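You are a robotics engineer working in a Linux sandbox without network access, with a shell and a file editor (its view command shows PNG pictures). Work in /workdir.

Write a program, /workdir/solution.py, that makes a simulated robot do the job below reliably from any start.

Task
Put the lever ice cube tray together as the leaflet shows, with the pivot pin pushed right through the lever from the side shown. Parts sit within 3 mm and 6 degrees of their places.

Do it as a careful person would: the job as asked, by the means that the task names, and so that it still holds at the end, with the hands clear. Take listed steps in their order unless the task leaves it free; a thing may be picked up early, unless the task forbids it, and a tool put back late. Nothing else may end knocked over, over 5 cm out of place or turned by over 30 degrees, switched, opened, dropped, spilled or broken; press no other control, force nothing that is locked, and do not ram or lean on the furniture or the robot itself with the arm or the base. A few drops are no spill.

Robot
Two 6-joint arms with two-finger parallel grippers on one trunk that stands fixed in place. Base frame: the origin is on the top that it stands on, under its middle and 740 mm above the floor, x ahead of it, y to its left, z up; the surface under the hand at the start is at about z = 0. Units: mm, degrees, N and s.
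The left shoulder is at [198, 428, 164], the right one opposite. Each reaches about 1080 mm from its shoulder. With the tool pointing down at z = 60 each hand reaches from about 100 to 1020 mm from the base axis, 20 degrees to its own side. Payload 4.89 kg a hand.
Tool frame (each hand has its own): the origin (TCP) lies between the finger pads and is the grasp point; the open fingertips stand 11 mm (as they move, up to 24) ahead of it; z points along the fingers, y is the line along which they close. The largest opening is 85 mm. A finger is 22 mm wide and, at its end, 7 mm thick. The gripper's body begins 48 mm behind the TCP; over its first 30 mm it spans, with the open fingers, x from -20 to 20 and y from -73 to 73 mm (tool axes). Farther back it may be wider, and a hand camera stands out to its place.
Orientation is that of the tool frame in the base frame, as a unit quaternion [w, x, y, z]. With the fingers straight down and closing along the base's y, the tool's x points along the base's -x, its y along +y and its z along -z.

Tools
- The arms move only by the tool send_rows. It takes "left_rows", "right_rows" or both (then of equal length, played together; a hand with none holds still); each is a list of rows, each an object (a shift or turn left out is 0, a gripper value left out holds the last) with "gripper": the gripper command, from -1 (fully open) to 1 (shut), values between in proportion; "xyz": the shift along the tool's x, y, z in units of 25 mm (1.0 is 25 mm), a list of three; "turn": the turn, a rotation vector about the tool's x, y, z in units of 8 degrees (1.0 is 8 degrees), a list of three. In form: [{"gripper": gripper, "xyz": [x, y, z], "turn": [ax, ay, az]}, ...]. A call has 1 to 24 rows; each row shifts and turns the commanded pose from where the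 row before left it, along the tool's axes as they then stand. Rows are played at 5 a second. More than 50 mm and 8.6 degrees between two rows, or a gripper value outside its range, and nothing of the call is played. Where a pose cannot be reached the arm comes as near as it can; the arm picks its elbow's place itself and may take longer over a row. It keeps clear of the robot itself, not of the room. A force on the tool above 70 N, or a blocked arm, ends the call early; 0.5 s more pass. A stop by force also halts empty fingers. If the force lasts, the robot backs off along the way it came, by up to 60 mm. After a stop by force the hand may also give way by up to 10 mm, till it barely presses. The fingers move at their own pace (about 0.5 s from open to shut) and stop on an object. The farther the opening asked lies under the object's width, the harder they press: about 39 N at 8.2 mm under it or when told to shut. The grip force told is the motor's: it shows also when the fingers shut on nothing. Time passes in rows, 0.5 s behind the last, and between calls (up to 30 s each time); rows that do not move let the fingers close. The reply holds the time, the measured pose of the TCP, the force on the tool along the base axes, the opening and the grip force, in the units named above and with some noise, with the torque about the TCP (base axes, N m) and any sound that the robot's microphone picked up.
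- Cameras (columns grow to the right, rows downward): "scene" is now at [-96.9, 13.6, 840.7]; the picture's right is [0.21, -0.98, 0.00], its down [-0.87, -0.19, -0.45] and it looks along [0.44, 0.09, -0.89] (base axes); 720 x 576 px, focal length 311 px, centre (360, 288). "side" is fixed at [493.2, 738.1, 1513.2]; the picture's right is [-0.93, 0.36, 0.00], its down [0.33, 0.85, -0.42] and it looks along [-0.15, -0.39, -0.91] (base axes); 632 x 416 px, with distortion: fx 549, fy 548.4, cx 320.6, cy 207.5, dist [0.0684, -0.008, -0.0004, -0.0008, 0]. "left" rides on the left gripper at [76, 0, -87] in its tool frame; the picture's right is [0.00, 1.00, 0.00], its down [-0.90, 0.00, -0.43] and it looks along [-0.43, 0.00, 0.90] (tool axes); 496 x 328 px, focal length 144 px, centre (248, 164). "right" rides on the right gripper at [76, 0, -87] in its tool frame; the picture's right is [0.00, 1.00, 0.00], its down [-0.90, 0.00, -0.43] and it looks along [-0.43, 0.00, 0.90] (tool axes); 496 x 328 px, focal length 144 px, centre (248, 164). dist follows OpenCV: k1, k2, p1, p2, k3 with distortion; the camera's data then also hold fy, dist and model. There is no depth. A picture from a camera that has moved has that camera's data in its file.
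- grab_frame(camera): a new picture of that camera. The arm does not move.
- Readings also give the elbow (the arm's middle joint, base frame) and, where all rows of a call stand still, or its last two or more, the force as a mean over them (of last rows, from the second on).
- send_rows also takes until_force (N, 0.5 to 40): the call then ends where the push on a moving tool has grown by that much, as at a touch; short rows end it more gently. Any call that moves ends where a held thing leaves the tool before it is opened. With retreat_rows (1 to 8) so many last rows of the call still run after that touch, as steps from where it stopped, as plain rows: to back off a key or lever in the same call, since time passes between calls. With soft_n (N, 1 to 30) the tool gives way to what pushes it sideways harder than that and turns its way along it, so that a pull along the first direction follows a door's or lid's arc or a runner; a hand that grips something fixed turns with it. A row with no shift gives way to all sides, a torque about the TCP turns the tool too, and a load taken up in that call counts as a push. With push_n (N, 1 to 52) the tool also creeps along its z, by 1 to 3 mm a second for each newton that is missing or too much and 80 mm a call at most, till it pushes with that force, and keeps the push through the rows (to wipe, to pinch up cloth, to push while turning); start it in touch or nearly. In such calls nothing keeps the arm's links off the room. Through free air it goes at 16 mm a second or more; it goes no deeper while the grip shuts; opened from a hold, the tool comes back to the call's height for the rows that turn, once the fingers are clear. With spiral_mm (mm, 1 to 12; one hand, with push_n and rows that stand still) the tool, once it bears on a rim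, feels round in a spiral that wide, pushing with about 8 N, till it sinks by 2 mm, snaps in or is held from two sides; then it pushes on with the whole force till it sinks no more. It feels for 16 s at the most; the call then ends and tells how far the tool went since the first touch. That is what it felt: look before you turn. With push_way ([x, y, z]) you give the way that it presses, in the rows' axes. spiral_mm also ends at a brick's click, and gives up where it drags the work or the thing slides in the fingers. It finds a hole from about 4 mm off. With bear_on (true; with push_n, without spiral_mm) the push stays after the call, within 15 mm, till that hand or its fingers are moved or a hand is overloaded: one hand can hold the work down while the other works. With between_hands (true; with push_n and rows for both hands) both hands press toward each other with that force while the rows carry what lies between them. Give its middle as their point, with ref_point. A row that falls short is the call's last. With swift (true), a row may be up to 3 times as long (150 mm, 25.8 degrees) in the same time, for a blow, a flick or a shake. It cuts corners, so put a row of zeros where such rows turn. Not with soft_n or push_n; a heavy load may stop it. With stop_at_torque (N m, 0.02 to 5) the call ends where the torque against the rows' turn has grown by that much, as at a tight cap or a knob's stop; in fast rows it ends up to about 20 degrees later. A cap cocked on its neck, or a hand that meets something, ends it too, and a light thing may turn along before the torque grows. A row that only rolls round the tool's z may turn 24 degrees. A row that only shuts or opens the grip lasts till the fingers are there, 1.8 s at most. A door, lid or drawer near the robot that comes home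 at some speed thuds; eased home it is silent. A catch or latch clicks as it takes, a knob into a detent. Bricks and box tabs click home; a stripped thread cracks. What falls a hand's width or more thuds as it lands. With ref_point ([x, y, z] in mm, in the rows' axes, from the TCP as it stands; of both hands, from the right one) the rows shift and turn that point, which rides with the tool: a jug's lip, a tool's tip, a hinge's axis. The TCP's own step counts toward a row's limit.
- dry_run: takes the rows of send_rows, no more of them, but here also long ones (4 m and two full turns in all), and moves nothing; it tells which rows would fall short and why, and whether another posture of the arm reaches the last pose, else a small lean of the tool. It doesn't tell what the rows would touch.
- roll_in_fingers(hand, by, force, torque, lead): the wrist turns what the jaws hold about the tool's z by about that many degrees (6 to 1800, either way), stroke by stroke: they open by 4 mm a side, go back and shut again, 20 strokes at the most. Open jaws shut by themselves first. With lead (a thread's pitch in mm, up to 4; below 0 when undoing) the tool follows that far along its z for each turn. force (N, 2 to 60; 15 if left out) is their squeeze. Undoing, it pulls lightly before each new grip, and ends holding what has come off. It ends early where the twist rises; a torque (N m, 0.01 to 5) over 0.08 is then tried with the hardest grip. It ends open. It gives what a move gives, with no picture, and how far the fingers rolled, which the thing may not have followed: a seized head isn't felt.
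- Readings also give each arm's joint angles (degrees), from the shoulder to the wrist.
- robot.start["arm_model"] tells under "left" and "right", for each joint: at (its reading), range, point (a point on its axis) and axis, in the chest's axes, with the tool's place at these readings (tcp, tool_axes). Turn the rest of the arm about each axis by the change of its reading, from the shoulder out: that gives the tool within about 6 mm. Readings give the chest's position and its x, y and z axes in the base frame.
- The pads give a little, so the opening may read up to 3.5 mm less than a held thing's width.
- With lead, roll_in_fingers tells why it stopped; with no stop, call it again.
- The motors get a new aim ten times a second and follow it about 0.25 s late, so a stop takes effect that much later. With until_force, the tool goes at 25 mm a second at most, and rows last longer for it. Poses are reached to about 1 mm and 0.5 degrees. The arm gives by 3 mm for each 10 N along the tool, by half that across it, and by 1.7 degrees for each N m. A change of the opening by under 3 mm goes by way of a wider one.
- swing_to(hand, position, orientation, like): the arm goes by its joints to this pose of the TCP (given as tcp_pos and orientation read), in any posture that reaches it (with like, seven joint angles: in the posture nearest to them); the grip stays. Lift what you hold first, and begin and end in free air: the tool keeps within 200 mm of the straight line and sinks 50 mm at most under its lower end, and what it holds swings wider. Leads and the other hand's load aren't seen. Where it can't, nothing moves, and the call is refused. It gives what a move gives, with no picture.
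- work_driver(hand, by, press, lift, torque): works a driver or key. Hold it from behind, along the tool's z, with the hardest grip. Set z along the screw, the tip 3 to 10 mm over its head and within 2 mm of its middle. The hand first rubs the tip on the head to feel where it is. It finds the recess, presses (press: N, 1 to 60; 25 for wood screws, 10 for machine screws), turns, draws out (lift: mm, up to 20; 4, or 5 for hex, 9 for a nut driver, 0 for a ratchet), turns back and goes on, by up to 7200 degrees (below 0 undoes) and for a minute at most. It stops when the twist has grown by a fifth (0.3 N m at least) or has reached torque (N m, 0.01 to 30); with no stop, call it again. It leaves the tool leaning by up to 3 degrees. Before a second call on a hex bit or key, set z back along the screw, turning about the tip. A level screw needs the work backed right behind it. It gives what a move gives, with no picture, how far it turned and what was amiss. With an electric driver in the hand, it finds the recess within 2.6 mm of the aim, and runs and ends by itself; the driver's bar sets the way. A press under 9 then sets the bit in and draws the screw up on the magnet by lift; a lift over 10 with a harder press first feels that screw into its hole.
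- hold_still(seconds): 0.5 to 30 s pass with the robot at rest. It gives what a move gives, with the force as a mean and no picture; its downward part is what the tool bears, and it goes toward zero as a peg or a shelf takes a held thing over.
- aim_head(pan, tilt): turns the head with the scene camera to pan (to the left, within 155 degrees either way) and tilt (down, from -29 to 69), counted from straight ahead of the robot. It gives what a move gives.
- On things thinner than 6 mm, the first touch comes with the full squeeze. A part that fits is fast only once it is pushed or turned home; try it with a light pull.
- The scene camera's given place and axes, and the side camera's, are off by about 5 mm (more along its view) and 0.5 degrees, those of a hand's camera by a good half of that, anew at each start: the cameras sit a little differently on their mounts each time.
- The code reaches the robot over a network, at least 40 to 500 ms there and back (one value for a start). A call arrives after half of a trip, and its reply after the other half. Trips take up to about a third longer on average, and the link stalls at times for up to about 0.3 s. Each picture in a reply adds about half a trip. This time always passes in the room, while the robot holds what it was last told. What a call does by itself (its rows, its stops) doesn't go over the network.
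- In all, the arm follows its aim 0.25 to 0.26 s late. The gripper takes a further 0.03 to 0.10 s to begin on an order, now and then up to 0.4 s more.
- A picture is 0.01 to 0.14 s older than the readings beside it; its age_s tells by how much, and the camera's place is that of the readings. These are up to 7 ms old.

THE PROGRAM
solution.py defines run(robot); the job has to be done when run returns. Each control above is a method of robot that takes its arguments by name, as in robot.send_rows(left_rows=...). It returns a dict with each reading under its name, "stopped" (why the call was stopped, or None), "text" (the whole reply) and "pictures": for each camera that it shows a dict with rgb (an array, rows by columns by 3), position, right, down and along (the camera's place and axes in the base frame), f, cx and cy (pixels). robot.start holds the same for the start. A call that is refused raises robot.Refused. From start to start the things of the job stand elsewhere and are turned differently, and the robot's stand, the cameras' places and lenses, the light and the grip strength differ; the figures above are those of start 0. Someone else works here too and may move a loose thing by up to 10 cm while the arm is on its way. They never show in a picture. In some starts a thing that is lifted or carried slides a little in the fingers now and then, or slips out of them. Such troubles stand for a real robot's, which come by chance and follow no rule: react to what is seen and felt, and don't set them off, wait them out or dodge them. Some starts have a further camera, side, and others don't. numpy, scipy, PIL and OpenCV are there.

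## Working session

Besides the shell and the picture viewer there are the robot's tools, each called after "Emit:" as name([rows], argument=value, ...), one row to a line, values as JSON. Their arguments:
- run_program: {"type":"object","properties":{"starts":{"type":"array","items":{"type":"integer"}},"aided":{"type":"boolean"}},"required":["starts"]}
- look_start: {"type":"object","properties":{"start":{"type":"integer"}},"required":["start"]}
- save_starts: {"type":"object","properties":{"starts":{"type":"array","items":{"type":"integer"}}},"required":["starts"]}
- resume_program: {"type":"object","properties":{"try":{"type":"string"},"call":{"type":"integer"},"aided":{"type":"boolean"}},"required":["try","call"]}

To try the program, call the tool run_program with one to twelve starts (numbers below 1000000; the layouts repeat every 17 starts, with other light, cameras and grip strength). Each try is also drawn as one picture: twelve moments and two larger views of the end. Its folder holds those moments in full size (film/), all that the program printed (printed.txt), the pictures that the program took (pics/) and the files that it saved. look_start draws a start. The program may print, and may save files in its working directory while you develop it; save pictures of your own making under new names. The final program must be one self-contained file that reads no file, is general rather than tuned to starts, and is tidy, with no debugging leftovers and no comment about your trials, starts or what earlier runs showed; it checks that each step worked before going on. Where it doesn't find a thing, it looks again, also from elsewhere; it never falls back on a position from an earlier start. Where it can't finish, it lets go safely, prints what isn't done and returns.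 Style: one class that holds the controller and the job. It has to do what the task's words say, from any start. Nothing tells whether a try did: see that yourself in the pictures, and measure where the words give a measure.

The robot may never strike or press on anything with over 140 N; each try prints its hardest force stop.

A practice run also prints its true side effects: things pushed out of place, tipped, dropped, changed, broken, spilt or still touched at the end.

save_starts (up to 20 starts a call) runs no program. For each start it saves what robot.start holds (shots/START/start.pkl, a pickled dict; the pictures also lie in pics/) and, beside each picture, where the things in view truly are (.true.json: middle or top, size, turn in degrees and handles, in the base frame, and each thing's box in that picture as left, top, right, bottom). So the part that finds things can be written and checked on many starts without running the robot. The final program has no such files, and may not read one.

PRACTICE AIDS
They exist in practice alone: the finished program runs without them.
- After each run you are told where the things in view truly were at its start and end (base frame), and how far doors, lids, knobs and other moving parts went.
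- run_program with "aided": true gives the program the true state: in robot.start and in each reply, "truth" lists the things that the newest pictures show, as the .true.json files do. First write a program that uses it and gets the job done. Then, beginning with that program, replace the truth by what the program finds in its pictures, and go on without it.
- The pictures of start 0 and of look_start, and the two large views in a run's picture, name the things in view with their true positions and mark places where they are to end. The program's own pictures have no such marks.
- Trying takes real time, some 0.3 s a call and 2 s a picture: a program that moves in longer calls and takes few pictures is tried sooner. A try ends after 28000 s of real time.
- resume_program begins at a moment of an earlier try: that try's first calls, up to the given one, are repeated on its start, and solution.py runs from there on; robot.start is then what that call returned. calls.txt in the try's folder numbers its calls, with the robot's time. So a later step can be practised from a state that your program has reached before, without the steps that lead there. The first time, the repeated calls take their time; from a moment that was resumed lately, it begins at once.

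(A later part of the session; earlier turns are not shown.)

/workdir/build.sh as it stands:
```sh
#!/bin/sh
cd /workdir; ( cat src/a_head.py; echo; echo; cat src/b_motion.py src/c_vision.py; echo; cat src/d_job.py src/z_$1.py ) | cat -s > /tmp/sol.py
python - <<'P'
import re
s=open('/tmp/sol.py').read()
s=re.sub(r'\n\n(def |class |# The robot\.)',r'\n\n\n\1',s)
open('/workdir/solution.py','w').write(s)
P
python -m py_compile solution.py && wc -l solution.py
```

View /workdir/runs/026_start62/film.png

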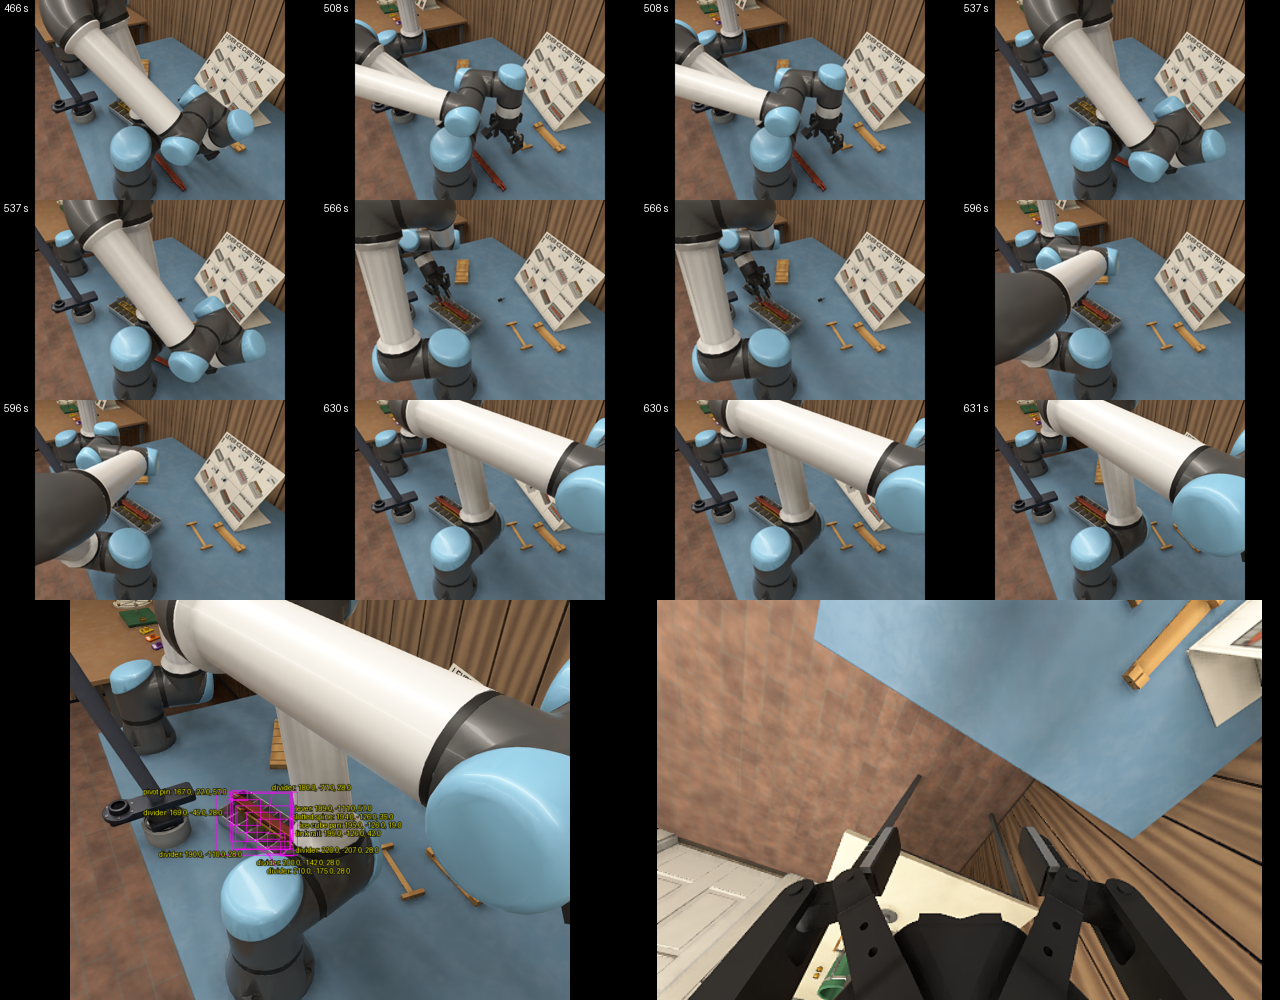

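```bash
cd /workdir; cat src/a_head.py; cat src/d_job.py
```

```text
"""Assembles the lever ice cube tray: spine, six dividers, link rail, lever, pivot pin.

Units are mm, degrees and N. Poses are 4 x 4 matrices. A part's frame has x along its
length, y the way the fingers close on it and z up from its foot. The tray's frame is the
pan's, with x toward the spine's post.
"""
from collections import namedtuple
from itertools import islice, product
from types import SimpleNamespace

import cv2
import numpy as np
from scipy.ndimage import maximum_filter1d
from scipy.spatial.transform import Rotation


def frame(x=0.0, y=0.0, z=0.0, yaw=0.0, pitch=0.0, roll=0.0):
    pose = np.eye(4)
    pose[:3, :3] = Rotation.from_euler("ZYX", [yaw, pitch, roll], degrees=True).as_matrix()
    pose[:3, 3] = x, y, z
    return pose


def inverse(pose):
    return np.linalg.inv(pose)


def apply(pose, points):
    return np.asarray(points, float) @ pose[:3, :3].T + pose[:3, 3]


def up(height, pose):
    return frame(z=height) @ pose


def at_height(height, pose):
    return up(height - pose[2, 3], pose)


def heading(pose):
    """The turn of a pose about the vertical, told by its y axis."""
    return np.degrees(np.arctan2(-pose[0, 1], pose[1, 1]))


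def bearing_of(offset):
    return np.degrees(np.arctan2(offset[1], offset[0]))


def wrap(angle, period=360.0):
    return (angle + period / 2) % period - period / 2


def gap(a, b):
    """Distance and angle between two poses."""
    step = inverse(a) @ b
    return np.linalg.norm(step[:3, 3]), np.degrees(Rotation.from_matrix(step[:3, :3]).magnitude())


def lattice(box, spacing):
    """Points that fill a box (x0, x1, y0, y1, z0, z1)."""
    axes = [np.linspace(lo, hi, int(np.ceil((hi - lo) / spacing)) + 1)
            for lo, hi in zip(box[::2], box[1::2])]
    return np.stack(np.meshgrid(*axes, indexing="ij"), -1).reshape(-1, 3)


def ramp(value, low, high):
    return np.clip((value - low) / (high - low), 0, 1)


def nudge(step):
    """The pose of a small shift and rotation vector."""
    pose = frame(*step[:3])
    pose[:3, :3] = Rotation.from_rotvec(step[3:], degrees=True).as_matrix()
    return pose


def mirrored(*strokes):
    """Strokes together with their mirror images across the part's long axis."""
    return [(x0, sign * y0, x1, sign * y1, *rest) for x0, y0, x1, y1, *rest in strokes for sign in (1, -1)]


def box_distance(points, box):
    outside = np.maximum(np.array(box[::2]) - points, points - np.array(box[1::2]))
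    return np.linalg.norm(np.maximum(outside, 0), axis=-1) + np.minimum(outside.max(-1), 0)


# The robot: arm lengths, the hand camera's mount, places to look from, and boxes to keep out of.
HANDS = ("left", "right")
SIDE = {"left": 1.0, "right": -1.0}
OTHER = {"left": "right", "right": "left"}
DOWN = frame(pitch=180)
QUARTERS = (0, 180, 90, 270)
UPPER_ARM, FOREARM, WRIST_OFFSET, WRIST_LINK, TOOL_LENGTH = 425.0, 392.0, 134.0, 100.0, 242.0
CAMERA = frame(76.4, 0, -86.6) @ frame(pitch=-25.42) @ frame(yaw=90)
NEAREST_TO_BASE = 102
WORK_AREA = (-150, 720, -700, 700)
OVERVIEWS = (((380, 330, 110), (330, 130, 160)),
             ((300, 230, 200), (400, 20, 110)),
             ((400, 480, 150), (260, 40, 90)))
TRUNK = [(-52, 52, -52, 52, 0, 50), (-60, 56, -40, 40, 50, 86), (0, 69, -31, 31, 80, 110),
         (-140, 30, -45, 45, 80, 135), (-250, 10, -35, 35, 100, 900)]
BACK_WALL = (740, 2000, -2000, 2000, -900, 2000)

# The parts' seats in the tray. The pin goes in toward +y, so its knob ends on the side that the leaflet shows.
FLOOR, PIVOT_X = 4.0, 107.5
SLOTS = (-85.0, -51.0, -17.0, 17.0, 51.0, 85.0)
RAIL_SEAT = frame(z=36)
LEVER_SEAT = frame(15.5, 0, 47)
PIN_SEAT = frame(PIVOT_X + 0.5, -7, 50.5, 90)
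KNOB_ON_LEVER = frame(65, 8, 64, 90)

# Outer boxes: of each thing, of what a fitted part adds to the pan, and of the dividers in their stand.
EXTENT = {
    "pan": (-125, 125, -52, 52, 0, 38),
    "spine": (-121, 121, -1.3, 1.3, 0, 62),
    "divider": (-47.5, 47.5, -1.3, 1.3, 0, 48),
    "rail": (-96, 96, -15, 15, 0, 11),
    "lever": (-103, 103, -15, 15, 0, 19),
    "pin": (-16, 24, -7.5, 7.5, 0, 15),
    "spine stand": (-80, 80, -20, 20, 0, 16),
    "divider stand": (-125, 125, -35, 35, 0, 17),
    "rail rest": (-73, 73, -25, 25, 0, 15),
    "leaflet": (-295, 0, -210, 210, -120, 0),
    "fallen spine": (-121, 121, -16, 16, -1.3, 1.3),
    "fallen divider": (-47.5, 47.5, -16, 16, -1.3, 1.3),
}
ABOVE_RIM = {"spine": (99, 118, -2, 2, 0, 66), "divider": (-87, 87, -9, 9, 0, 52), "rail": (-96, 96, -15, 15, 0, 47),
             "lever": (-88, 119, -11, 11, 0, 66), "pin": (100, 115, -24, 18, 0, 66)}
STOCK = (-108, 108, -50, 50, 0, 54)

# How things rest before they are fitted. A fallen plate is told by the frame of its outline.
STANDS = {"spine": "spine stand", "divider": "divider stand"}
STAND_SLOTS = (-105.0, -63.0, -21.0, 21.0, 63.0, 105.0)
STAND_FLOOR = 5.3
OUTLINE = frame(z=16, roll=90)
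RESTING = {"rail": frame(z=12), "leaflet": frame(pitch=65), "fallen spine": frame(z=10), "fallen divider": frame(z=14)}

# How a part is handled: its width between the fingers, the places (x, z) of the fingertips
# where it may be held, how far it is lifted straight up, how far above its seat it begins to
# engage, and how far below and above its aim the hand may stop when the part is in.
# A fallen plate is held by the edges of its tab or post, with the hand aslant.
Handling = namedtuple("Handling", "width holds lift entry below above")
SHOULDERS = [(x, 20) for x in (-21, 21, -30, 30)]
HANDLING = {
    "spine": Handling(2.6, [(7, 4)], 40, 36, 3.5, 12),
    "divider": Handling(2.6, [(0, 27)] + SHOULDERS, 66, 34, 3.5, 13.5),
    "rail": Handling(30, [(x, -7) for x in (0, 34, -34)], 35, 17, 11, 9),
    "lever": Handling(22, [(x, 1.5) for x in (-4, 26, -34, -56, 70)], 40, 19, 3.5, 4),
    "pin": Handling(15, [(-16, 1)], 50, 20, 0, 0),
}
BESIDE_POST = HANDLING["divider"]._replace(holds=SHOULDERS)
FALLEN = {"spine": Handling(18, [(108, 43)], 70, 36, 3.5, 6), "divider": Handling(18, [(0, 38.5)], 70, 34, 3.5, 6)}

# The aims at a seat, one after the other: along and across the part; for the pin, across and up.
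NUDGES = ((0, 0), (-1.5, 0), (1.5, 0), (0, 1.2), (0, -1.2), (-3.5, 0), (3.5, 0))
LEVER_NUDGES = ((-2, -0.4), (-4.5, -0.4), (-2, 0.8), (-2, -1.4), (-4.5, 0.8), (-4.5, -1.4), (-7, -0.4))
PIN_NUDGES = ((0, 0), (0, 0.3), (0, 1.7), (1.8, 0), (-1.8, 0), (0, -1.4))

# Spots on top of a part where the fingertips feel whether it is down.
TOUCHES = {"spine": [(108, 0, 62), (-100, 0, 32)], "divider": [(0, 0, 48)],
           "rail": [(0, 0, 6)], "lever": [(-15, 0, 17)]}

# How things look. A patch is a colour, a rectangle (x0, x1, y0, y1, z) and the width of
# the border beyond which the table shows. A stroke (x0, y0, x1, y1, z, width) is an edge,
# or a thin line if it has a width; a width below zero asks for a bright line. Voids are
# strokes past a thing's ends, which must not show.
TABLE_TINT = (-0.23, 0.14)
PATCHES = {
    "pan": ("grey", (-120, 120, -47, 47, 38), 12),
    "spine stand": ("wood", (-77, 77, -17, 17, 9), 9),
    "divider stand": ("wood", (-121, 121, -32, 32, 17), 10),
    "rail": ("yellow", (-93, 93, -12, 12, 9), 8),
    "lever": ("red", (-100, 100, -7, 7, 15), 9),
    "pin": ("dark", (-13, -3, -4.5, 4.5, 9), 8),
    "leaflet": ("white", (-287, -10, -200, 200, 0), 22),
    "fallen spine": ("grey", (-116, 116, -12, 12, 0), 10),
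    "fallen divider": ("grey", (-44, 44, -12, 12, 0), 10),
}
STROKES = {
    "pan": mirrored((-120, 50.45, 120, 50.45, 37.7, -2)) + [(x, -47, x, 47, 37.7, -2) for x in (-123.6, 123.6)],
    "spine": [(x0, 0, x1, 0, z, 2.6) for x0, x1, z in ((-119, -90, 32), (-80, 80, 32), (100, 116.5, 62))]
    + [(x, -.4, x, .4, z, 0) for x, z in ((-119.6, 32), (99, 62), (117.1, 62))]
    + [(x + side, -.4, x + side, .4, 32, 0) for x in SLOTS for side in (-3.3, 3.3)],
    "divider": [(-47, 0, -11, 0, 32, 2.6), (11, 0, 47, 0, 32, 2.6), (-6, 0, 6, 0, 48, 2.6)]
    + [(x, -.4, x, .4, 32, 0) for x in (-47.7, 47.7)],
    "rail": mirrored((-95, 15, 95, 15, 11, 0), (96, 11, 96, 14, 11, 0), (-96, 11, -96, 14, 11, 0))
    + [(x, -8, x, 8, 6, 4.5) for x in SLOTS],
    "lever": mirrored((-101, 10.7, 80, 10.7, 16, 0), (83, 7.3, 102, 7.3, 19, 0), (103.3, 3.5, 103.3, 6, 19, 0))
    + [(-102.7, -8, -102.7, 8, 17, 0), (83, 0, 102, 0, 19, 4.4), (81.8, -1, 81.8, 1, 17, 0)],
    "pin": mirrored((-14, 7.5, -2, 7.5, 10, 0), (0, 4, 0, 6, 12, 0))
    + [(-16, -4, -16, 4, 14, 0), (3, 0, 20, 0, 7.5, 5), (24, -.4, 24, .4, 7.5, 0)],
    "fallen spine": [(*ends, 0, 0) for ends in (
        (-115, -16, 0, -16), (0, -16, 115, -16), (-117, 16, 0, 16), (0, 16, 97, 16), (-119.6, -10, -119.6, 15),
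        (119.6, -10, 119.6, 15), (99, 18, 99, 42), (117.1, 18, 117.1, 42), (102, 46, 114, 46))],
    "fallen divider": [(side * x0, y0, side * x1, y1, 0, 0) for side in (1, -1) for x0, y0, x1, y1 in (
        (5, -16, 43, -16), (11, 16, 46, 16), (47.3, -11, 47.5, 15), (9, 18, 9, 28), (0, 32, 6, 32))],
}
VOIDS = {
    "pan": mirrored((127, 50.45, 139, 50.45, 37.7, -2), (-139, 50.45, -127, 50.45, 37.7, -2)),
    "spine": [(-134, 0, -121, 0, 32, 2.6), (118.5, 0, 130, 0, 62, 2.6)],
    "divider": [(-61, 0, -49, 0, 32, 2.6), (49, 0, 61, 0, 32, 2.6)],
    "lever": mirrored((-116, 10.7, -104, 10.7, 16, 0), (84, 10.7, 100, 10.7, 16, 0), (105, 7.3, 116, 7.3, 19, 0)),
}

# How far a thing may be from the guess at it (along, across, turn), the patch score of a
# thing that is surely found, and the share of its strokes that a good fit shows.
LEEWAY = {"pan": (7, 7, 4), "spine": (18, 7, 4), "divider": (9, 18, 6), "rail": (7, 7, 4), "lever": (14, 7, 4),
          "pin": (5, 5, 17)}
FOUND = {"pan": 0.6, "spine stand": 0.55, "divider stand": 0.48, "rail": 0.42, "lever": 0.42, "pin": 0.45,
         "leaflet": 0.48, "fallen spine": 0.45, "fallen divider": 0.42}
FITTED = {"pan": 0.5, "spine": 0.62, "divider": 0.68, "rail": 0.5, "lever": 0.38, "pin": 0.5,
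          "fallen spine": 0.5, "fallen divider": 0.55}



    # ------------------------------------------------------------------ finding things

    @staticmethod
    def facing(pose, before):
        """The pose of a thing whose ends are alike, end for end as it was before."""
        return pose @ frame(yaw=180) if abs(wrap(heading(pose) - heading(before))) > 90 else pose

    def note(self, name, pose):
        """Keeps a thing's pose; a stand and the plate in its slot go together."""
        if name in self.known and name in ("pan", *STANDS.values()):
            pose = self.facing(pose, self.known[name])
        self.known[name] = pose
        for part, perch in self.perch.items():
            if name == STANDS[part]:
                self.known[part] = pose @ perch
            elif name == part and pose[2, 3] < STAND_FLOOR + 5:
                self.known[STANDS[part]] = pose @ inverse(perch)

    def seek(self, names, hands=HANDS):
        """Searches the table from above, from ever more places; gives the things that didn't show."""
        views, scores = [], {}
        for spots in OVERVIEWS:
            for hand in hands:
                self.park(OTHER[hand])
                for x, y, yaw in spots:
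                    spot = frame(x, SIDE[hand] * y, 330, -SIDE[hand] * yaw) @ DOWN
                    if self.go(hand, spot, None if self.load[hand] else 85):
                        views.append(self.look(hand))
            for name in names:
                pose, scores[name] = self.search(name, views)
                if scores[name] > 0.6 * FOUND[name]:
                    self.note(name, pose)
            if all(scores[name] > FOUND[name] for name in names):
                break
        return [name for name in names if scores[name] <= 0.6 * FOUND[name]]

    def require(self, names, hands=HANDS):
        for name in self.seek(names, hands):
            raise RuntimeError(f"the {name} is nowhere to be seen")

    def places(self, name):
        """Supposes, each time it is asked, the next place where a part may be."""
        stand = STANDS.get(name)
        while True:
            if name == "divider":
                offset = (inverse(self.known[stand]) @ self.known["pan"])[0, 3]
                for slot in sorted(STAND_SLOTS, key=lambda x: abs(x - offset)):
                    self.perch[name] = frame(slot, 0, STAND_FLOOR, 90)
                    self.note(stand, self.known[stand])
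                    yield
                self.contents[stand].clear()
            else:
                yield
            if stand:
                fallen = "fallen " + name
                self.known[name] = self.known[stand] @ RESTING[fallen] @ inverse(OUTLINE)
                yield
                if not self.seek([fallen]):
                    self.known[name] = self.known.pop(fallen) @ inverse(OUTLINE)
                    yield
                self.known.pop(fallen, None)
            self.require([stand or name])

    def viewpoint(self, hand, name, turn, higher=0, outward=0):
        """The tool pose that puts the camera over a thing, with both of its ends in view."""
        x0, x1, _, _, _, top = EXTENT[name]
        half = (x1 - x0) / 2
        place = apply(self.known[name], [x0 + half, 0, top + max(150, 1.65 * half) + higher])
        offset = place[:2] - self.base[hand][:2]
        place[:2] += outward * offset / np.linalg.norm(offset)
        ahead = 0.4 * half if turn % 180 == 0 else 0
        return frame(*place, heading(self.known[name]) + turn) @ DOWN @ frame(ahead) @ frame(*-CAMERA[:3, 3])

    def inspect(self, hand, name, yaw):
        """Takes a close picture of a thing, with the hand turned as nearly to yaw as it can be."""
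        turns = sorted(QUARTERS, key=lambda turn: abs(wrap(heading(self.known[name]) + turn - yaw)))
        loaded = self.load[hand]
        for higher, outward in ((0, 0), (50, 0), (50, 60), (120, 0), (120, 120)):
            for turn in turns:
                if loaded and not self.holds(hand):
                    return None
                if self.go(hand, self.viewpoint(hand, name, turn, higher, outward), None if loaded else 85):
                    return self.look(hand)
        return None

    def recognise(self, name, view):
        """Finds a thing in a close picture, at or near the place where it was; None if it isn't there."""
        anchor = STANDS.get(name, name)
        rough, score = self.search(anchor, [view], self.known[anchor])
        guesses = [self.known[name]]
        if score < 0.7 * FOUND[anchor]:
            if name in ("rail", "lever", "pin"):
                return None
        elif name in STANDS:
            if gap(rough, self.known[anchor])[0] > 30:
                self.note(anchor, rough)
            guesses = [self.known[name], self.facing(rough, self.known[anchor]) @ self.perch[name]]
        elif name == "pin":
            guesses = [rough @ frame(-8, yaw=yaw) @ frame(8) for yaw in range(0, 360, 30)]
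        elif name == "rail":
            guesses = [rough, at_height(0, rough)]
        else:
            guesses = [rough] + guesses * (name == "pan")
        if name in ("spine", "lever"):
< truncated lines 320-545 >
... if any(next(self.plans(hand, name, handling, seat, spot), None) for hand in HANDS):
                    yield spot

    def lay_aside(self, hand, name, handling, seat):
        """Moves a part that can't go straight to its seat to a better place on the table."""
        self.use(hand)
        if self.in_tray(self.known[name]) or self.locate(hand, name, heading(self.tool(hand))):
            for spot in islice(self.free_spots(name, handling, seat), 8):
                plan = self.reach_for(self.plans(hand, name, handling, inverse(self.known["pan"]) @ spot))
                if plan:
                    if self.pick(plan):
                        plan.origin = spot
                        self.put_back(plan)
                    return True
        return False

    def rakes(self, hand, name):
        """Yields level strokes of the shut fingertips that draw a part away from the nearest foot of the robot."""
        points = apply(self.known[name], lattice(EXTENT[name], 6))
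        middle = points[:, :2].mean(0)
        feet = [base[:2] for base in self.base.values()] + [np.zeros(2)]
        foot = min(feet, key=lambda at: np.linalg.norm(middle - at))
        outward = frame(*foot, 0, bearing_of(middle - foot))
        local, solids = apply(inverse(outward), points), self.obstacles((name,))
        for length, aside, slack, turn in product((80, 50), (0, 30, -30, 60, -60, 85, -85), (16, 24, 32), QUARTERS):
            met, way = local[np.abs(local[:, 1] - aside) < 8, 0], frame(*length * outward[:3, 0])
            if not len(met) or np.hypot(met.min() - slack, aside) < NEAREST_TO_BASE:
                continue
            place = met.min() - slack, aside
            start = outward @ frame(*place, 8, bearing_of(place), 40) @ frame(yaw=turn) @ self.shut_tips()
            if min(*self.clearance(hand, [start], 0), *self.clearance(hand, [way @ start], 0, skip=(name,)),
                   *(box_distance(apply(to_box @ way, points), box).min() for _, to_box, box in solids)) > 1:
                yield start, way @ start

    def rake_out(self, hand, name):
        """Draws a part that no hand can take out into the open."""
        return not self.in_tray(self.known[name]) and any(
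            self.sweep(hand, start, end) for start, end in islice(self.rakes(hand, name), 30))

    def sweep(self, hand, start, end):
        """Lowers the shut fingers to a pose and moves them gently to another; False if there is no way there."""
        if not self.go(hand, up(40, start), 0, [[start], [end]]):
            return False
        self.settle(hand, up(40, start))
        self.shift(hand, start, 4, until_force=5)
        self.shift(hand, end, 4, until_force=8)
        self.rise(hand, 45)
        return True

    def pick(self, plan):
        """Goes down on a part, shuts the fingers and lifts it; tells whether it is held."""
        hand, grasp, hover = plan.hand, plan.origin @ plan.grip, self.tool(plan.hand)
        self.shift(hand, up(-3 * self.has_fallen(plan.name), grasp), 5, until_force=8)
        if (self.tool(hand) - grasp)[2, 3] < 4 + 6 * self.has_fallen(plan.name):
            self.set_opening(hand, 0)
            error = (inverse(grasp) @ self.tool(hand))[:3, 3]
            plan.grip = plan.grip @ frame(error[0], 0, error[2])
            self.load[hand] = plan
            if self.holds(hand) and self.width(hand) < plan.width + 2.5:
                self.rise(hand, plan.lift)
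                if self.holds(hand):
                    return True
            self.load[hand] = None
            self.set_opening(hand, plan.opening)
        self.shift(hand, up(max(0, (hover - self.tool(hand))[2, 3]), self.tool(hand)))
        return False

    def slide(self, hand, distances):
        """Moves a hand gently along the tray, through some distances from where it is."""
        start, ahead = self.tool(hand), self.known["pan"][:3, 0]
        for distance in distances:
            self.shift(hand, frame(*distance * ahead) @ start, 1.5, until_force=8)

    def release(self, plan):
        self.set_opening(plan.hand, plan.width + 8)
        self.load[plan.hand] = None
        self.rise(plan.hand, self.tray_height + 40 - self.tool(plan.hand)[2, 3])

    def put_back(self, plan):
        """Sets a held part down where it was taken, or else where the hand is."""
        hand = plan.hand
        grasp = plan.origin @ plan.grip
        self.known[plan.name] = plan.origin
        if any(self.go(hand, up(plan.lift + more, grasp)) for more in (0, 40, -8)):
            self.settle(hand, up(plan.lift, grasp))
        if self.holds(hand):
            depth = (self.tool(hand) - grasp)[2, 3] + 3
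            self.shift(hand, up(-depth, self.tool(hand)), 4, until_force=6)
            self.release(plan)

    def approach(self, plan, offset):
        """Measures the pan and brings the held part over its seat."""
        hand = plan.hand
        self.locate_pan(hand, heading(self.over_seat(plan)))
        seated = self.known["pan"] @ plan.seat @ plan.grip
        return self.holds(hand) and self.go(hand, self.over_seat(plan, offset), then=[[seated]])

    def lower_in(self, plan):
        """Lowers the held part into its seat; where it stands proud, tries a little to one side."""
        hand = plan.hand
        for attempt, (along, across) in enumerate(LEVER_NUDGES if plan.name == "lever" else NUDGES):
            if not self.approach(plan, frame(along, across)):
                return False
            aim = self.known["pan"] @ plan.seat @ frame(along, across) @ plan.grip
            self.shift(hand, up(plan.entry + 18, aim), 10)
            self.settle(hand, up(plan.entry + 18, aim))
            self.shift(hand, up(-plan.below - 1.5, aim), 4, until_force=8)
            proud = (self.tool(hand) - aim)[2, 3]
            if not self.holds(hand):
                return True
            if -plan.below < proud < (plan.above if attempt < 2 else 14.5 if attempt < 4 else 17):
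                if plan.name == "lever":
                    self.rise(hand, 1)
                    self.slide(hand, (3.5 - along, 1.5 - along))
                return True
            self.rise(hand, (self.over_seat(plan) - self.tool(hand))[2, 3])
        return False

    def pivot_place(self, hand):
        pose, _ = self.align("pan", [self.known["pan"]], [self.look(hand)], aside=12, turn=5)
        return apply(pose, [PIVOT_X, 0, 0])

    def push_in(self, plan):
        """Pushes the held pin through the lever. A pin that misses shoves the light tray along.

        The pin is aimed a little low, so that it rides on the holes' floor and holds the tray down.
        """
        hand = plan.hand
        for attempt, (across, height) in enumerate(PIN_NUDGES):
            if attempt:
                sag = self.touch_down(hand, [self.known["pan"] @ KNOB_ON_LEVER @ plan.grip])
                plan.grip = up(np.clip(sag, -3, 8), plan.grip)
            if not self.approach(plan, frame(-32, across)):
                return False

            def at(depth):
                return self.known["pan"] @ plan.seat @ frame(depth, across, height - 1.1) @ plan.grip

            if not self.shift(hand, at(-32), 5, until_force=6):
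                self.settle(hand, at(-32))
                before = self.pivot_place(hand)
                if not any(self.shift(hand, at(depth), 2, until_force=6)
                           or np.linalg.norm(self.pivot_place(hand) - before) > 2.2 for depth in (-17, -12, -6)):
                    self.shift(hand, at(0), 1.5, until_force=6)
                    return True
                self.shift(hand, at(-34), 4)
            self.rise(hand, 40)
        return False

    def touch_down(self, hand, targets):
        """Lowers the shut hand toward the first pose that it can reach; gives how far above it it stops."""
        for target in targets:
            hover = up(self.tray_height + 36 - target[2, 3], target)
            if self.go(hand, hover, 0, [[target]]):
                self.settle(hand, hover)
                self.shift(hand, up(-7, target), 4, until_force=5)
                height = (self.tool(hand) - target)[2, 3]
                self.rise(hand, (hover - self.tool(hand))[2, 3])
                return height
        return 0.0

    def feel(self, hand, spot):
        """Presses the fingertips on a spot; gives how far above it they stop."""
        turns = sorted((0, 180), key=lambda turn: abs(wrap(heading(spot) + turn - heading(self.tool(hand)))))
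        tips = self.shut_tips()
        return self.touch_down(hand, [spot @ frame(0, 0, 11 * abs(np.sin(np.radians(lean))), turn, lean) @ tips
                                      for lean, turn in product((0, 15, -15, 30, -30), turns)])

    def offset_in_tray(self, hand, name, seat, ahead=0):
        """Looks at a part in the tray; gives its pose relative to its seat, or None if it isn't there."""
        self.known[name] = self.known["pan"] @ seat @ frame(ahead)
        view = self.inspect(hand, name, heading(self.tool(hand)))
        if view is None:
            return np.eye(4)
        pan, share = self.align("pan", [self.known["pan"]], [view])
        if share > FITTED["pan"]:
            self.known["pan"] = pan
        place = self.known["pan"] @ seat
        pose, share = self.align(name, [place], [view], *((9, 5, 12) if name == "pin" else (9, 11, 4)))
        return inverse(place) @ pose if share > 0.8 * FITTED[name] else None

    def seated(self, plan):
        """Checks a part that was let go, by touch and by sight; if it is amiss, notes where it lies."""
        hand, name, seat = plan.hand, plan.name, plan.seat
        if name == "pin":
            return self.pin_home(plan)

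        def touch():
            return [self.feel(hand, self.known["pan"] @ seat @ frame(*spot)) for spot in TOUCHES[name]]

        heights = touch()
        if name == "spine" and heights[0] < -4 and heights[1] > 20:
            self.known["pan"] = self.known["pan"] @ frame(yaw=180)
            heights = touch()
        if min(heights) < -4 and self.offset_in_tray(hand, name, seat) is not None:
            heights = touch()
        if min(heights) < -4:
            self.known[name] = plan.origin
            return False
        offset = self.offset_in_tray(hand, name, seat) if name == "lever" else None
        offset = np.eye(4) if offset is None else offset
        self.known[name] = up(np.mean(heights), self.known["pan"] @ seat @ offset)
        ends = apply(offset, [(x, 0, 0) for x in EXTENT[name][:2]])
        return max(heights) < 2.2 and np.abs(offset[:2, 3]).max() < 3 and np.abs(ends[:, 1]).max() < 5.5

    def pin_home(self, plan):
        """Looks at the pin's knob and pushes it on with the shut fingers while it stands off.

        Two views agree on the pin's place only if it is up in the lever.
        """
        hand = plan.hand
        for ahead in (-4, 4, -10, 0):
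            near, far = (self.offset_in_tray(hand, "pin", plan.seat, ahead + more) for more in (0, 45))
            if near is None or far is None or abs(near[0, 3] - far[0, 3]) > 5:
                continue
            if near[0, 3] > -2:
                return True
            behind, home = (self.known["pan"] @ plan.seat @ frame(depth, 0, 2) @ plan.grip
                            for depth in (near[0, 3] - 17, -10.7))
            if self.go(hand, up(35, behind), 0) and not self.shift(hand, behind, 4, until_force=5):
                self.shift(hand, home, 2, until_force=6)
                self.shift(hand, behind, 4)
            self.rise(hand, 35)
        self.known["pin"] = plan.origin
        return False

    def install(self, name, seat, handling=None):
        """Takes a part and puts it in its seat, anew until it is found to sit there.

        A part that sits badly twice goes back to where it came from, to be measured again.
        """
        next(self.leads[name])
        home, retries = self.known[name], 0
        for _ in range(16):
            plan = self.take(name, handling or HANDLING[name], seat)
            if plan is None:
                continue
            retries = retries + 1 if self.in_tray(plan.origin) else 0
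            if retries:
                plan.origin = home
            elif not self.has_fallen(name):
                home = plan.origin
            if retries < 2 and (self.push_in(plan) if name == "pin" else self.lower_in(plan)):
                self.contents["pan"].add(ABOVE_RIM[name])
                self.tray_height = max(self.tray_height, ABOVE_RIM[name][5])
                self.release(plan)
                if self.seated(plan):
                    del self.known[name]
                    return
            elif self.holds(plan.hand):
                self.put_back(plan)
        raise RuntimeError(f"the {name} doesn't go into its place")

    # ------------------------------------------------------------------ the job

    def survey(self):
        for hand in HANDS:
            self.rise(hand, max(0, 340 - self.tool(hand)[2, 3]))
        self.require(["leaflet", "pan", "spine stand", "divider stand", "rail", "lever", "pin"])
        self.known["rail rest"] = at_height(0, self.known["rail"])

    def fit_spine(self):
        """The post goes to that end of the pan where a hand has the most room for the pin."""
        def room(pan):
            poses = [pan @ frame(PIVOT_X, -39, 75, yaw) @ DOWN for yaw in (90, -90)]
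            rooms = [list(self.clearance(hand, poses, 25, skip=("pan", "spine", "rail", "lever", "pin")))
                     for hand in HANDS]
            return np.clip(rooms, 0, 60).sum() + 0.1 * apply(pan, [PIVOT_X, 0, 0]) @ [1, -1, 0]

        self.known["pan"] = max(self.known["pan"], self.known["pan"] @ frame(yaw=180), key=room)
        self.install("spine", frame(z=FLOOR))
        del self.perch["spine"]

    def fit_dividers(self):
        for slot in SLOTS:
            self.install("divider", frame(slot, 0, FLOOR, -90), BESIDE_POST if slot == SLOTS[-1] else None)
        del self.perch["divider"]

    def fit_rail(self):
        self.install("rail", RAIL_SEAT)

    def fit_lever(self):
        self.install("lever", LEVER_SEAT)

    def fit_pin(self):
        self.install("pin", PIN_SEAT)

    def withdraw(self):
        for hand in HANDS:
            try:
                if self.holds(hand):
                    self.put_back(self.load[hand])
                self.park(hand)
            except (RuntimeError, self.robot.Refused) as trouble:
                print(trouble)

    def run(self):
        steps = {"survey": self.survey, "spine": self.fit_spine, "dividers": self.fit_dividers,
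                 "link rail": self.fit_rail, "lever": self.fit_lever, "pivot pin": self.fit_pin}
        try:
            for name in list(steps):
                steps[name]()
                del steps[name]
            print("The tray is assembled.")
        except (RuntimeError, self.robot.Refused) as trouble:
            print(f"Not done: {', '.join(steps)} ({trouble}).")
        self.withdraw()
```

```bash
cd /workdir; ./build.sh final; wc -l solution.py; cat src/b_motion.py
```

```text
1386 solution.py
1386 solution.py
class TrayJob:
    """Finds the parts with the hand cameras, fits them one by one, and checks each by touch or sight."""

    def __init__(self, robot):
        self.robot = robot
        self.state = dict(robot.start)
        chest = np.array(self.state["chest position"], float)
        self.base = {hand: chest + self.state["arm_model"][hand]["point"][0] for hand in HANDS}
        self.mount = {hand: CAMERA for hand in HANDS}
        self.calibrated = set()
        self.load = {hand: None for hand in HANDS}                    # the plan for the part that a hand holds
        self.known = {}                                               # the poses of things, as last seen
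        self.perch = {"spine": frame(z=STAND_FLOOR)}                  # where the next plate sits in its stand
        self.contents = {"pan": set(), "divider stand": {STOCK}}      # boxes round what a thing carries
        self.leads = {name: self.places(name) for name in HANDLING}   # where to look next for a part
        self.tray_height = EXTENT["pan"][5]
        self.knocks = 0

    # ------------------------------------------------------------------ readings and moves

    def call(self, control, **arguments):
        reply = getattr(self.robot, control)(**arguments)
        self.state.update(reply)
        return reply

    def tool(self, hand):
        w, x, y, z = self.state[hand + "_orientation"]
        pose = frame(*self.state[hand + "_tcp_pos"])
        pose[:3, :3] = Rotation.from_quat([x, y, z, w]).as_matrix()
        return pose

    def width(self, hand):
        return self.state[hand + "_width"]

    @staticmethod
    def tip_reach(width):
        """How far the fingertips stand ahead of the TCP at an opening."""
        return np.sqrt(57.15 ** 2 - (width / 2 - 6.2) ** 2) - 33.0

    def shut_tips(self):
        """The pose of the shut hand that points down on the origin with its fingertips."""
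        return DOWN @ frame(z=-self.tip_reach(0))

    @staticmethod
    def rows_between(start, poses):
        rows = []
        for pose in poses:
            step = inverse(start) @ pose
            turn = Rotation.from_matrix(step[:3, :3]).as_rotvec(degrees=True)
            rows.append({"xyz": (step[:3, 3] / 25).tolist(), "turn": (turn / 8).tolist()})
            start = pose
        return rows

    @staticmethod
    def line(start, end, stride):
        """Evenly spaced poses on the straight way to end."""
        distance, angle = gap(start, end)
        count = int(max(1, np.ceil(distance / stride), np.ceil(angle / 7)))
        turn = Rotation.from_matrix(start[:3, :3].T @ end[:3, :3]).as_rotvec()
        poses = []
        for share in np.arange(1, count + 1) / count:
            pose = start + (end - start) * share
            pose[:3, :3] = start[:3, :3] @ Rotation.from_rotvec(turn * share).as_matrix()
            poses.append(pose)
        return poses

    def follow(self, hand, poses, opening=None, **guard):
        """Plays a path; gives the reason if it was stopped on the way."""
        rows = self.rows_between(self.tool(hand), poses)
        if opening is not None:
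            rows[0]["gripper"] = 1 - opening / 42.5
        if not guard:
            rows.append({})
        for first in range(0, len(rows), 24):
            reply = self.call("send_rows", **{hand + "_rows": rows[first:first + 24]}, **guard)
            if reply["stopped"]:
                return reply["stopped"]
        return None

    def shift(self, hand, target, stride=15.0, opening=None, **guard):
        return self.follow(hand, self.line(self.tool(hand), target, stride), opening, **guard)

    def settle(self, hand, target):
        """Works off in small steps what the arm has left of a quick move through free air."""
        for attempt in range(3):
            distance, angle = gap(self.tool(hand), target)
            if attempt and distance < 1.1 and angle < 0.6 or self.shift(hand, target, 0.1 + distance / 2.5):
                break

    def rise(self, hand, height, opening=None):
        return self.shift(hand, up(height, self.tool(hand)), 10 if self.load[hand] else 15, opening)

    def set_opening(self, hand, opening):
        self.call("send_rows", **{hand + "_rows": [{"gripper": 1 - opening / 42.5}]})

    # ------------------------------------------------------------------ reach and clearance

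    def posture(self, hand, pose):
        """The arm's joints and links for a tool pose, or None where it is out of reach."""
        mirror = np.array([1.0, -SIDE[hand], 1.0])
        along, across = pose[:3, 2] * mirror, -pose[:3, 0] * mirror
        wrist = (pose[:3, 3] - self.base[hand]) * mirror - TOOL_LENGTH * along
        radius = np.hypot(*wrist[:2])
        if radius < WRIST_OFFSET + 15:
            return None
        swing = np.arctan2(wrist[1], wrist[0]) - np.arcsin(WRIST_OFFSET / radius)
        ahead = np.array([np.cos(swing), np.sin(swing), 0])
        aside = np.array([-ahead[1], ahead[0], 0])
        if abs(along @ aside) > 0.95:
            return None
        link = np.cross(along, aside)
        link /= np.linalg.norm(link)
        knuckle = wrist - WRIST_LINK * link
        span = np.hypot(knuckle @ ahead, knuckle[2])
        roll = np.degrees(np.arctan2(np.cross(link, across) @ along, link @ across))
        if not 120 < span < 810:
            return None
        lift = np.arctan2(knuckle @ ahead, knuckle[2]) - np.arccos(
            (span ** 2 + UPPER_ARM ** 2 - FOREARM ** 2) / (2 * span * UPPER_ARM))
        elbow = UPPER_ARM * (np.sin(lift) * ahead + [0, 0, np.cos(lift)])
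        links = np.array([[0, 0, -120], [0, 0, 0], 150 * aside, elbow + 138 * aside,
                          knuckle - WRIST_OFFSET * aside, knuckle, wrist])
        return SimpleNamespace(roll=roll, links=links * mirror + self.base[hand],
                               room=min(span - 155, 805 - span, 2 * (174 - abs(roll))))

    def hand_boxes(self, width):
        """Boxes round the fingers, their links, the palm and the camera, in the tool frame."""
        tip, inner = self.tip_reach(width), width / 2
        boxes = [(-38, 38, -45, 45, -150, -62), (-20, 20, -25, 25, -62, -47),
                 (55, 95, -17, 17, -115, -72), (-80, 0, -22, 22, -165, -110)]
        for x, near, far, back, front in ((11, inner, inner + 8, tip - 8, tip),
                                          (11, inner, inner + 14, tip - 38, tip - 8),
                                          (19, inner + 2, inner + 27, tip - 56, tip - 38),
                                          (19, 12, min(73, inner + 39), tip - 72, tip - 56),
                                          (19, 12, max(62, inner + 31), -90, tip - 72)):
            boxes += [(-x, x, near, far, back, front), (-x, x, -far, -near, back, front)]
        return boxes

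    def obstacles(self, skip=()):
        """Each known solid as its name, the way into its frame and its box."""
        return [("room", np.eye(4), box) for box in (*TRUNK, BACK_WALL)] + [
            (name, inverse(pose), box) for name, pose in self.known.items() if name not in skip
            for box in (EXTENT[name], *self.contents.get(name, ()))]

    @staticmethod
    def link_distance(points, links):
        """How near some points come to an arm's base, shoulder and upper arm."""
        room = np.inf
        for start, end, radius in zip(links, links[1:], (72, 64, 58)):
            share = np.clip((points - start) @ (end - start) / np.sum((end - start) ** 2), 0, 1)
            room = min(room, np.linalg.norm(points - start - share[:, None] * (end - start), axis=1).min() - radius)
        return room

    def clearance(self, hand, poses, width, load=None, skip=(), beside=()):
        """Yields the room that hand, wrist and load have at each pose; below zero if blocked.

        The things in skip don't count, and those in beside don't count for the fingers.
        """
        body = np.vstack([lattice(box, 20) for box in self.hand_boxes(width)])
        points = body
        if load:
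            points = np.vstack([body, apply(inverse(load.grip), lattice(EXTENT[load.name], 15))])
            skip = (*skip, load.name)
        bulk = (points[:, 2] < -46) | (np.arange(len(points)) >= len(body))
        solids = self.obstacles(skip)
        neighbour = self.posture(OTHER[hand], self.parking(OTHER[hand])[0]).links
        for pose in poses:
            arm = self.posture(hand, pose)
            if arm is None:
                yield -np.inf
                continue
            at, wrist = apply(pose, points), arm.links[4:]
            room = min(arm.room, at[bulk, 2].min(), wrist[:, 2].min() - 60, self.link_distance(wrist, neighbour) - 60,
                       self.link_distance(at, neighbour), self.link_distance(at, arm.links) + 8)
            for name, to_box, box in solids:
                room = min(room, box_distance(apply(to_box, at[bulk] if name in beside else at), box).min(),
                           box_distance(apply(to_box, wrist), box).min() - 60)
            if load:
                room = min(room, self.link_distance(at[len(body):], arm.links))
            yield room

    def polar(self, hand, pose):
        """A tool pose as bearing and distance from the arm's base, height, twist and two leans."""
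        offset = pose[:2, 3] - self.base[hand][:2]
        bearing, radius = bearing_of(offset), np.hypot(*offset)
        yaw, bank, lean = Rotation.from_matrix((pose @ DOWN)[:3, :3]).as_euler("ZXY", degrees=True)
        slant = np.degrees(np.arcsin(min(1, WRIST_OFFSET / radius)))
        arm = self.posture(hand, pose)
        rolled = SIDE[hand] * ((arm.roll if arm else 0) + slant)
        return np.array([bearing, radius, pose[2, 3], rolled + wrap(yaw - bearing - rolled), bank, lean])

    def arc(self, hand, first, last, stride):
        """Evenly spaced poses on the way between two polar poses."""
        change = last - first
        length = np.linalg.norm([np.radians(change[0]) * max(first[1], last[1]), change[1], change[2]])
        turn = np.hypot(abs(change[0] + change[3]) + abs(change[4]), change[5])
        count = int(max(1, np.ceil(length / stride), np.ceil(turn / 7.5)))
        bearing, radius, z, twist, bank, lean = np.linspace(first, last, count + 1)[1:].T
        poses = np.tile(np.eye(4), (count, 1, 1))
        poses[:, :3, :3] = Rotation.from_euler("ZXY", np.c_[bearing + twist, bank, lean], degrees=True).as_matrix()
        poses[:, :3, 3] = np.c_[radius * np.cos(np.radians(bearing)), radius * np.sin(np.radians(bearing)), z]
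        poses[:, :2, 3] += self.base[hand][:2]
        return list(poses @ DOWN)

    def clear_routes(self, hand, start, end, width, load):
        """Yields ways by up to two via poses that keep clear of all that is known, the shortest first."""
        at_start, at_end = self.clearance(hand, [start, end], width, load)
        if at_end < 3:
            return
        first, last = self.polar(hand, start), self.polar(hand, end)
        top = max(first[2], last[2])
        nodes = [first, last]
        heights = None, top, top + 45, 350
        for swing, radius, z, turn in product((0, 0.35, 0.65, 1), (None, 310, 420), heights, (0, 0.5, 1)):
            via = first + (last - first) * [swing, swing, swing, turn, turn, turn]
            via[1:3] = radius or via[1], z or via[2]
            nodes.append(via)
        nodes = np.array(nodes)
        lengths = np.linalg.norm((nodes[:, None] - nodes) * [7, 1, 1, 1.2, 3, 3], axis=-1)
        lengths += 30 * (lengths > 0)
        order = np.argsort((lengths[0][:, None] + lengths + lengths[1]).ravel(), kind="stable")
        checked = {}

        def free(a, b, margin):
            if a != b and (a, b, margin) not in checked:
                poses = self.arc(hand, nodes[a], nodes[b], 16)[::-1]
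                poses = poses[::4] + poses[2::4] + poses[1::2]
                places = np.array(poses)[:, :3, 3]
                needed = np.minimum(at_start - 2 + 0.4 * np.linalg.norm(places - start[:3, 3], axis=1),
                                    at_end - 2 + 0.4 * np.linalg.norm(places - end[:3, 3], axis=1))
                rooms = self.clearance(hand, poses, width, load)
                checked[a, b, margin] = all(room >= min(need, margin) for room, need in zip(rooms, needed))
            return a == b or checked[a, b, margin]

        for margin, budget in ((16, 260), (7, 420)):
            used = set()
            for a, b in zip(*np.divmod(order, len(nodes))):
                if len(checked) > budget:
                    break
                stops = list(dict.fromkeys((0, a, b, 1)))
                if a == 1 or b == 0 or used & set(stops[1:-1] or [0]):
                    continue
                if free(0, a, margin) and free(b, 1, margin) and free(a, b, margin):
                    used |= {n for via in stops[1:-1] or [0] for n in np.flatnonzero(lengths[via] < 110)}
                    yield [pose for ends in zip(stops, stops[1:])
                           for pose in self.arc(hand, *nodes[list(ends)], 28.0 if load else 40.0)]

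    def in_reach(self, hand, *legs):
        """Asks the robot whether the arm can follow some paths without meeting its own body."""
        spare, total = 24 - len(legs), sum(len(leg) for leg in legs)
        poses = []
        for leg in legs:
            count = min(len(leg), 1 + spare * len(leg) // total)
            poses += [leg[len(leg) * (index + 1) // count - 1] for index in range(count)]
        try:
            reply = self.robot.dry_run(**{hand + "_rows": self.rows_between(self.tool(hand), poses)})
        except self.robot.Refused:
            return False
        return "fall short" not in reply["text"]

    def go(self, hand, target, opening=None, then=()):
        """Moves through free air; False if there is no clear way there and on along the paths in then."""
        width = max(self.width(hand), opening or 0)
        for path in islice(self.clear_routes(hand, self.tool(hand), target, width, self.load[hand]), 4):
            if self.in_reach(hand, path, *then):
                stopped = self.follow(hand, path, opening)
                if stopped:
                    self.rise(hand, 20)
                    self.knocks += "left the tool" not in stopped
                    if self.knocks > 2:
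                        raise RuntimeError(f"the {hand} arm meets something that it hasn't seen")
                return not stopped and gap(self.tool(hand), target)[0] < 8
        return False

    @staticmethod
    def parking(hand):
        return [frame(260, SIDE[hand] * 790, 320, SIDE[hand] * yaw) @ DOWN for yaw in (60, 150, -30)]

    def park(self, hand):
        """Takes a hand out to its own side, clear of the work and of the other arm."""
        for spot in 2 * self.parking(hand):
            if np.linalg.norm((self.tool(hand) - spot)[:3, 3]) < 20 or self.go(hand, spot):
                return
        raise RuntimeError(f"the {hand} hand finds no clear way aside")
```

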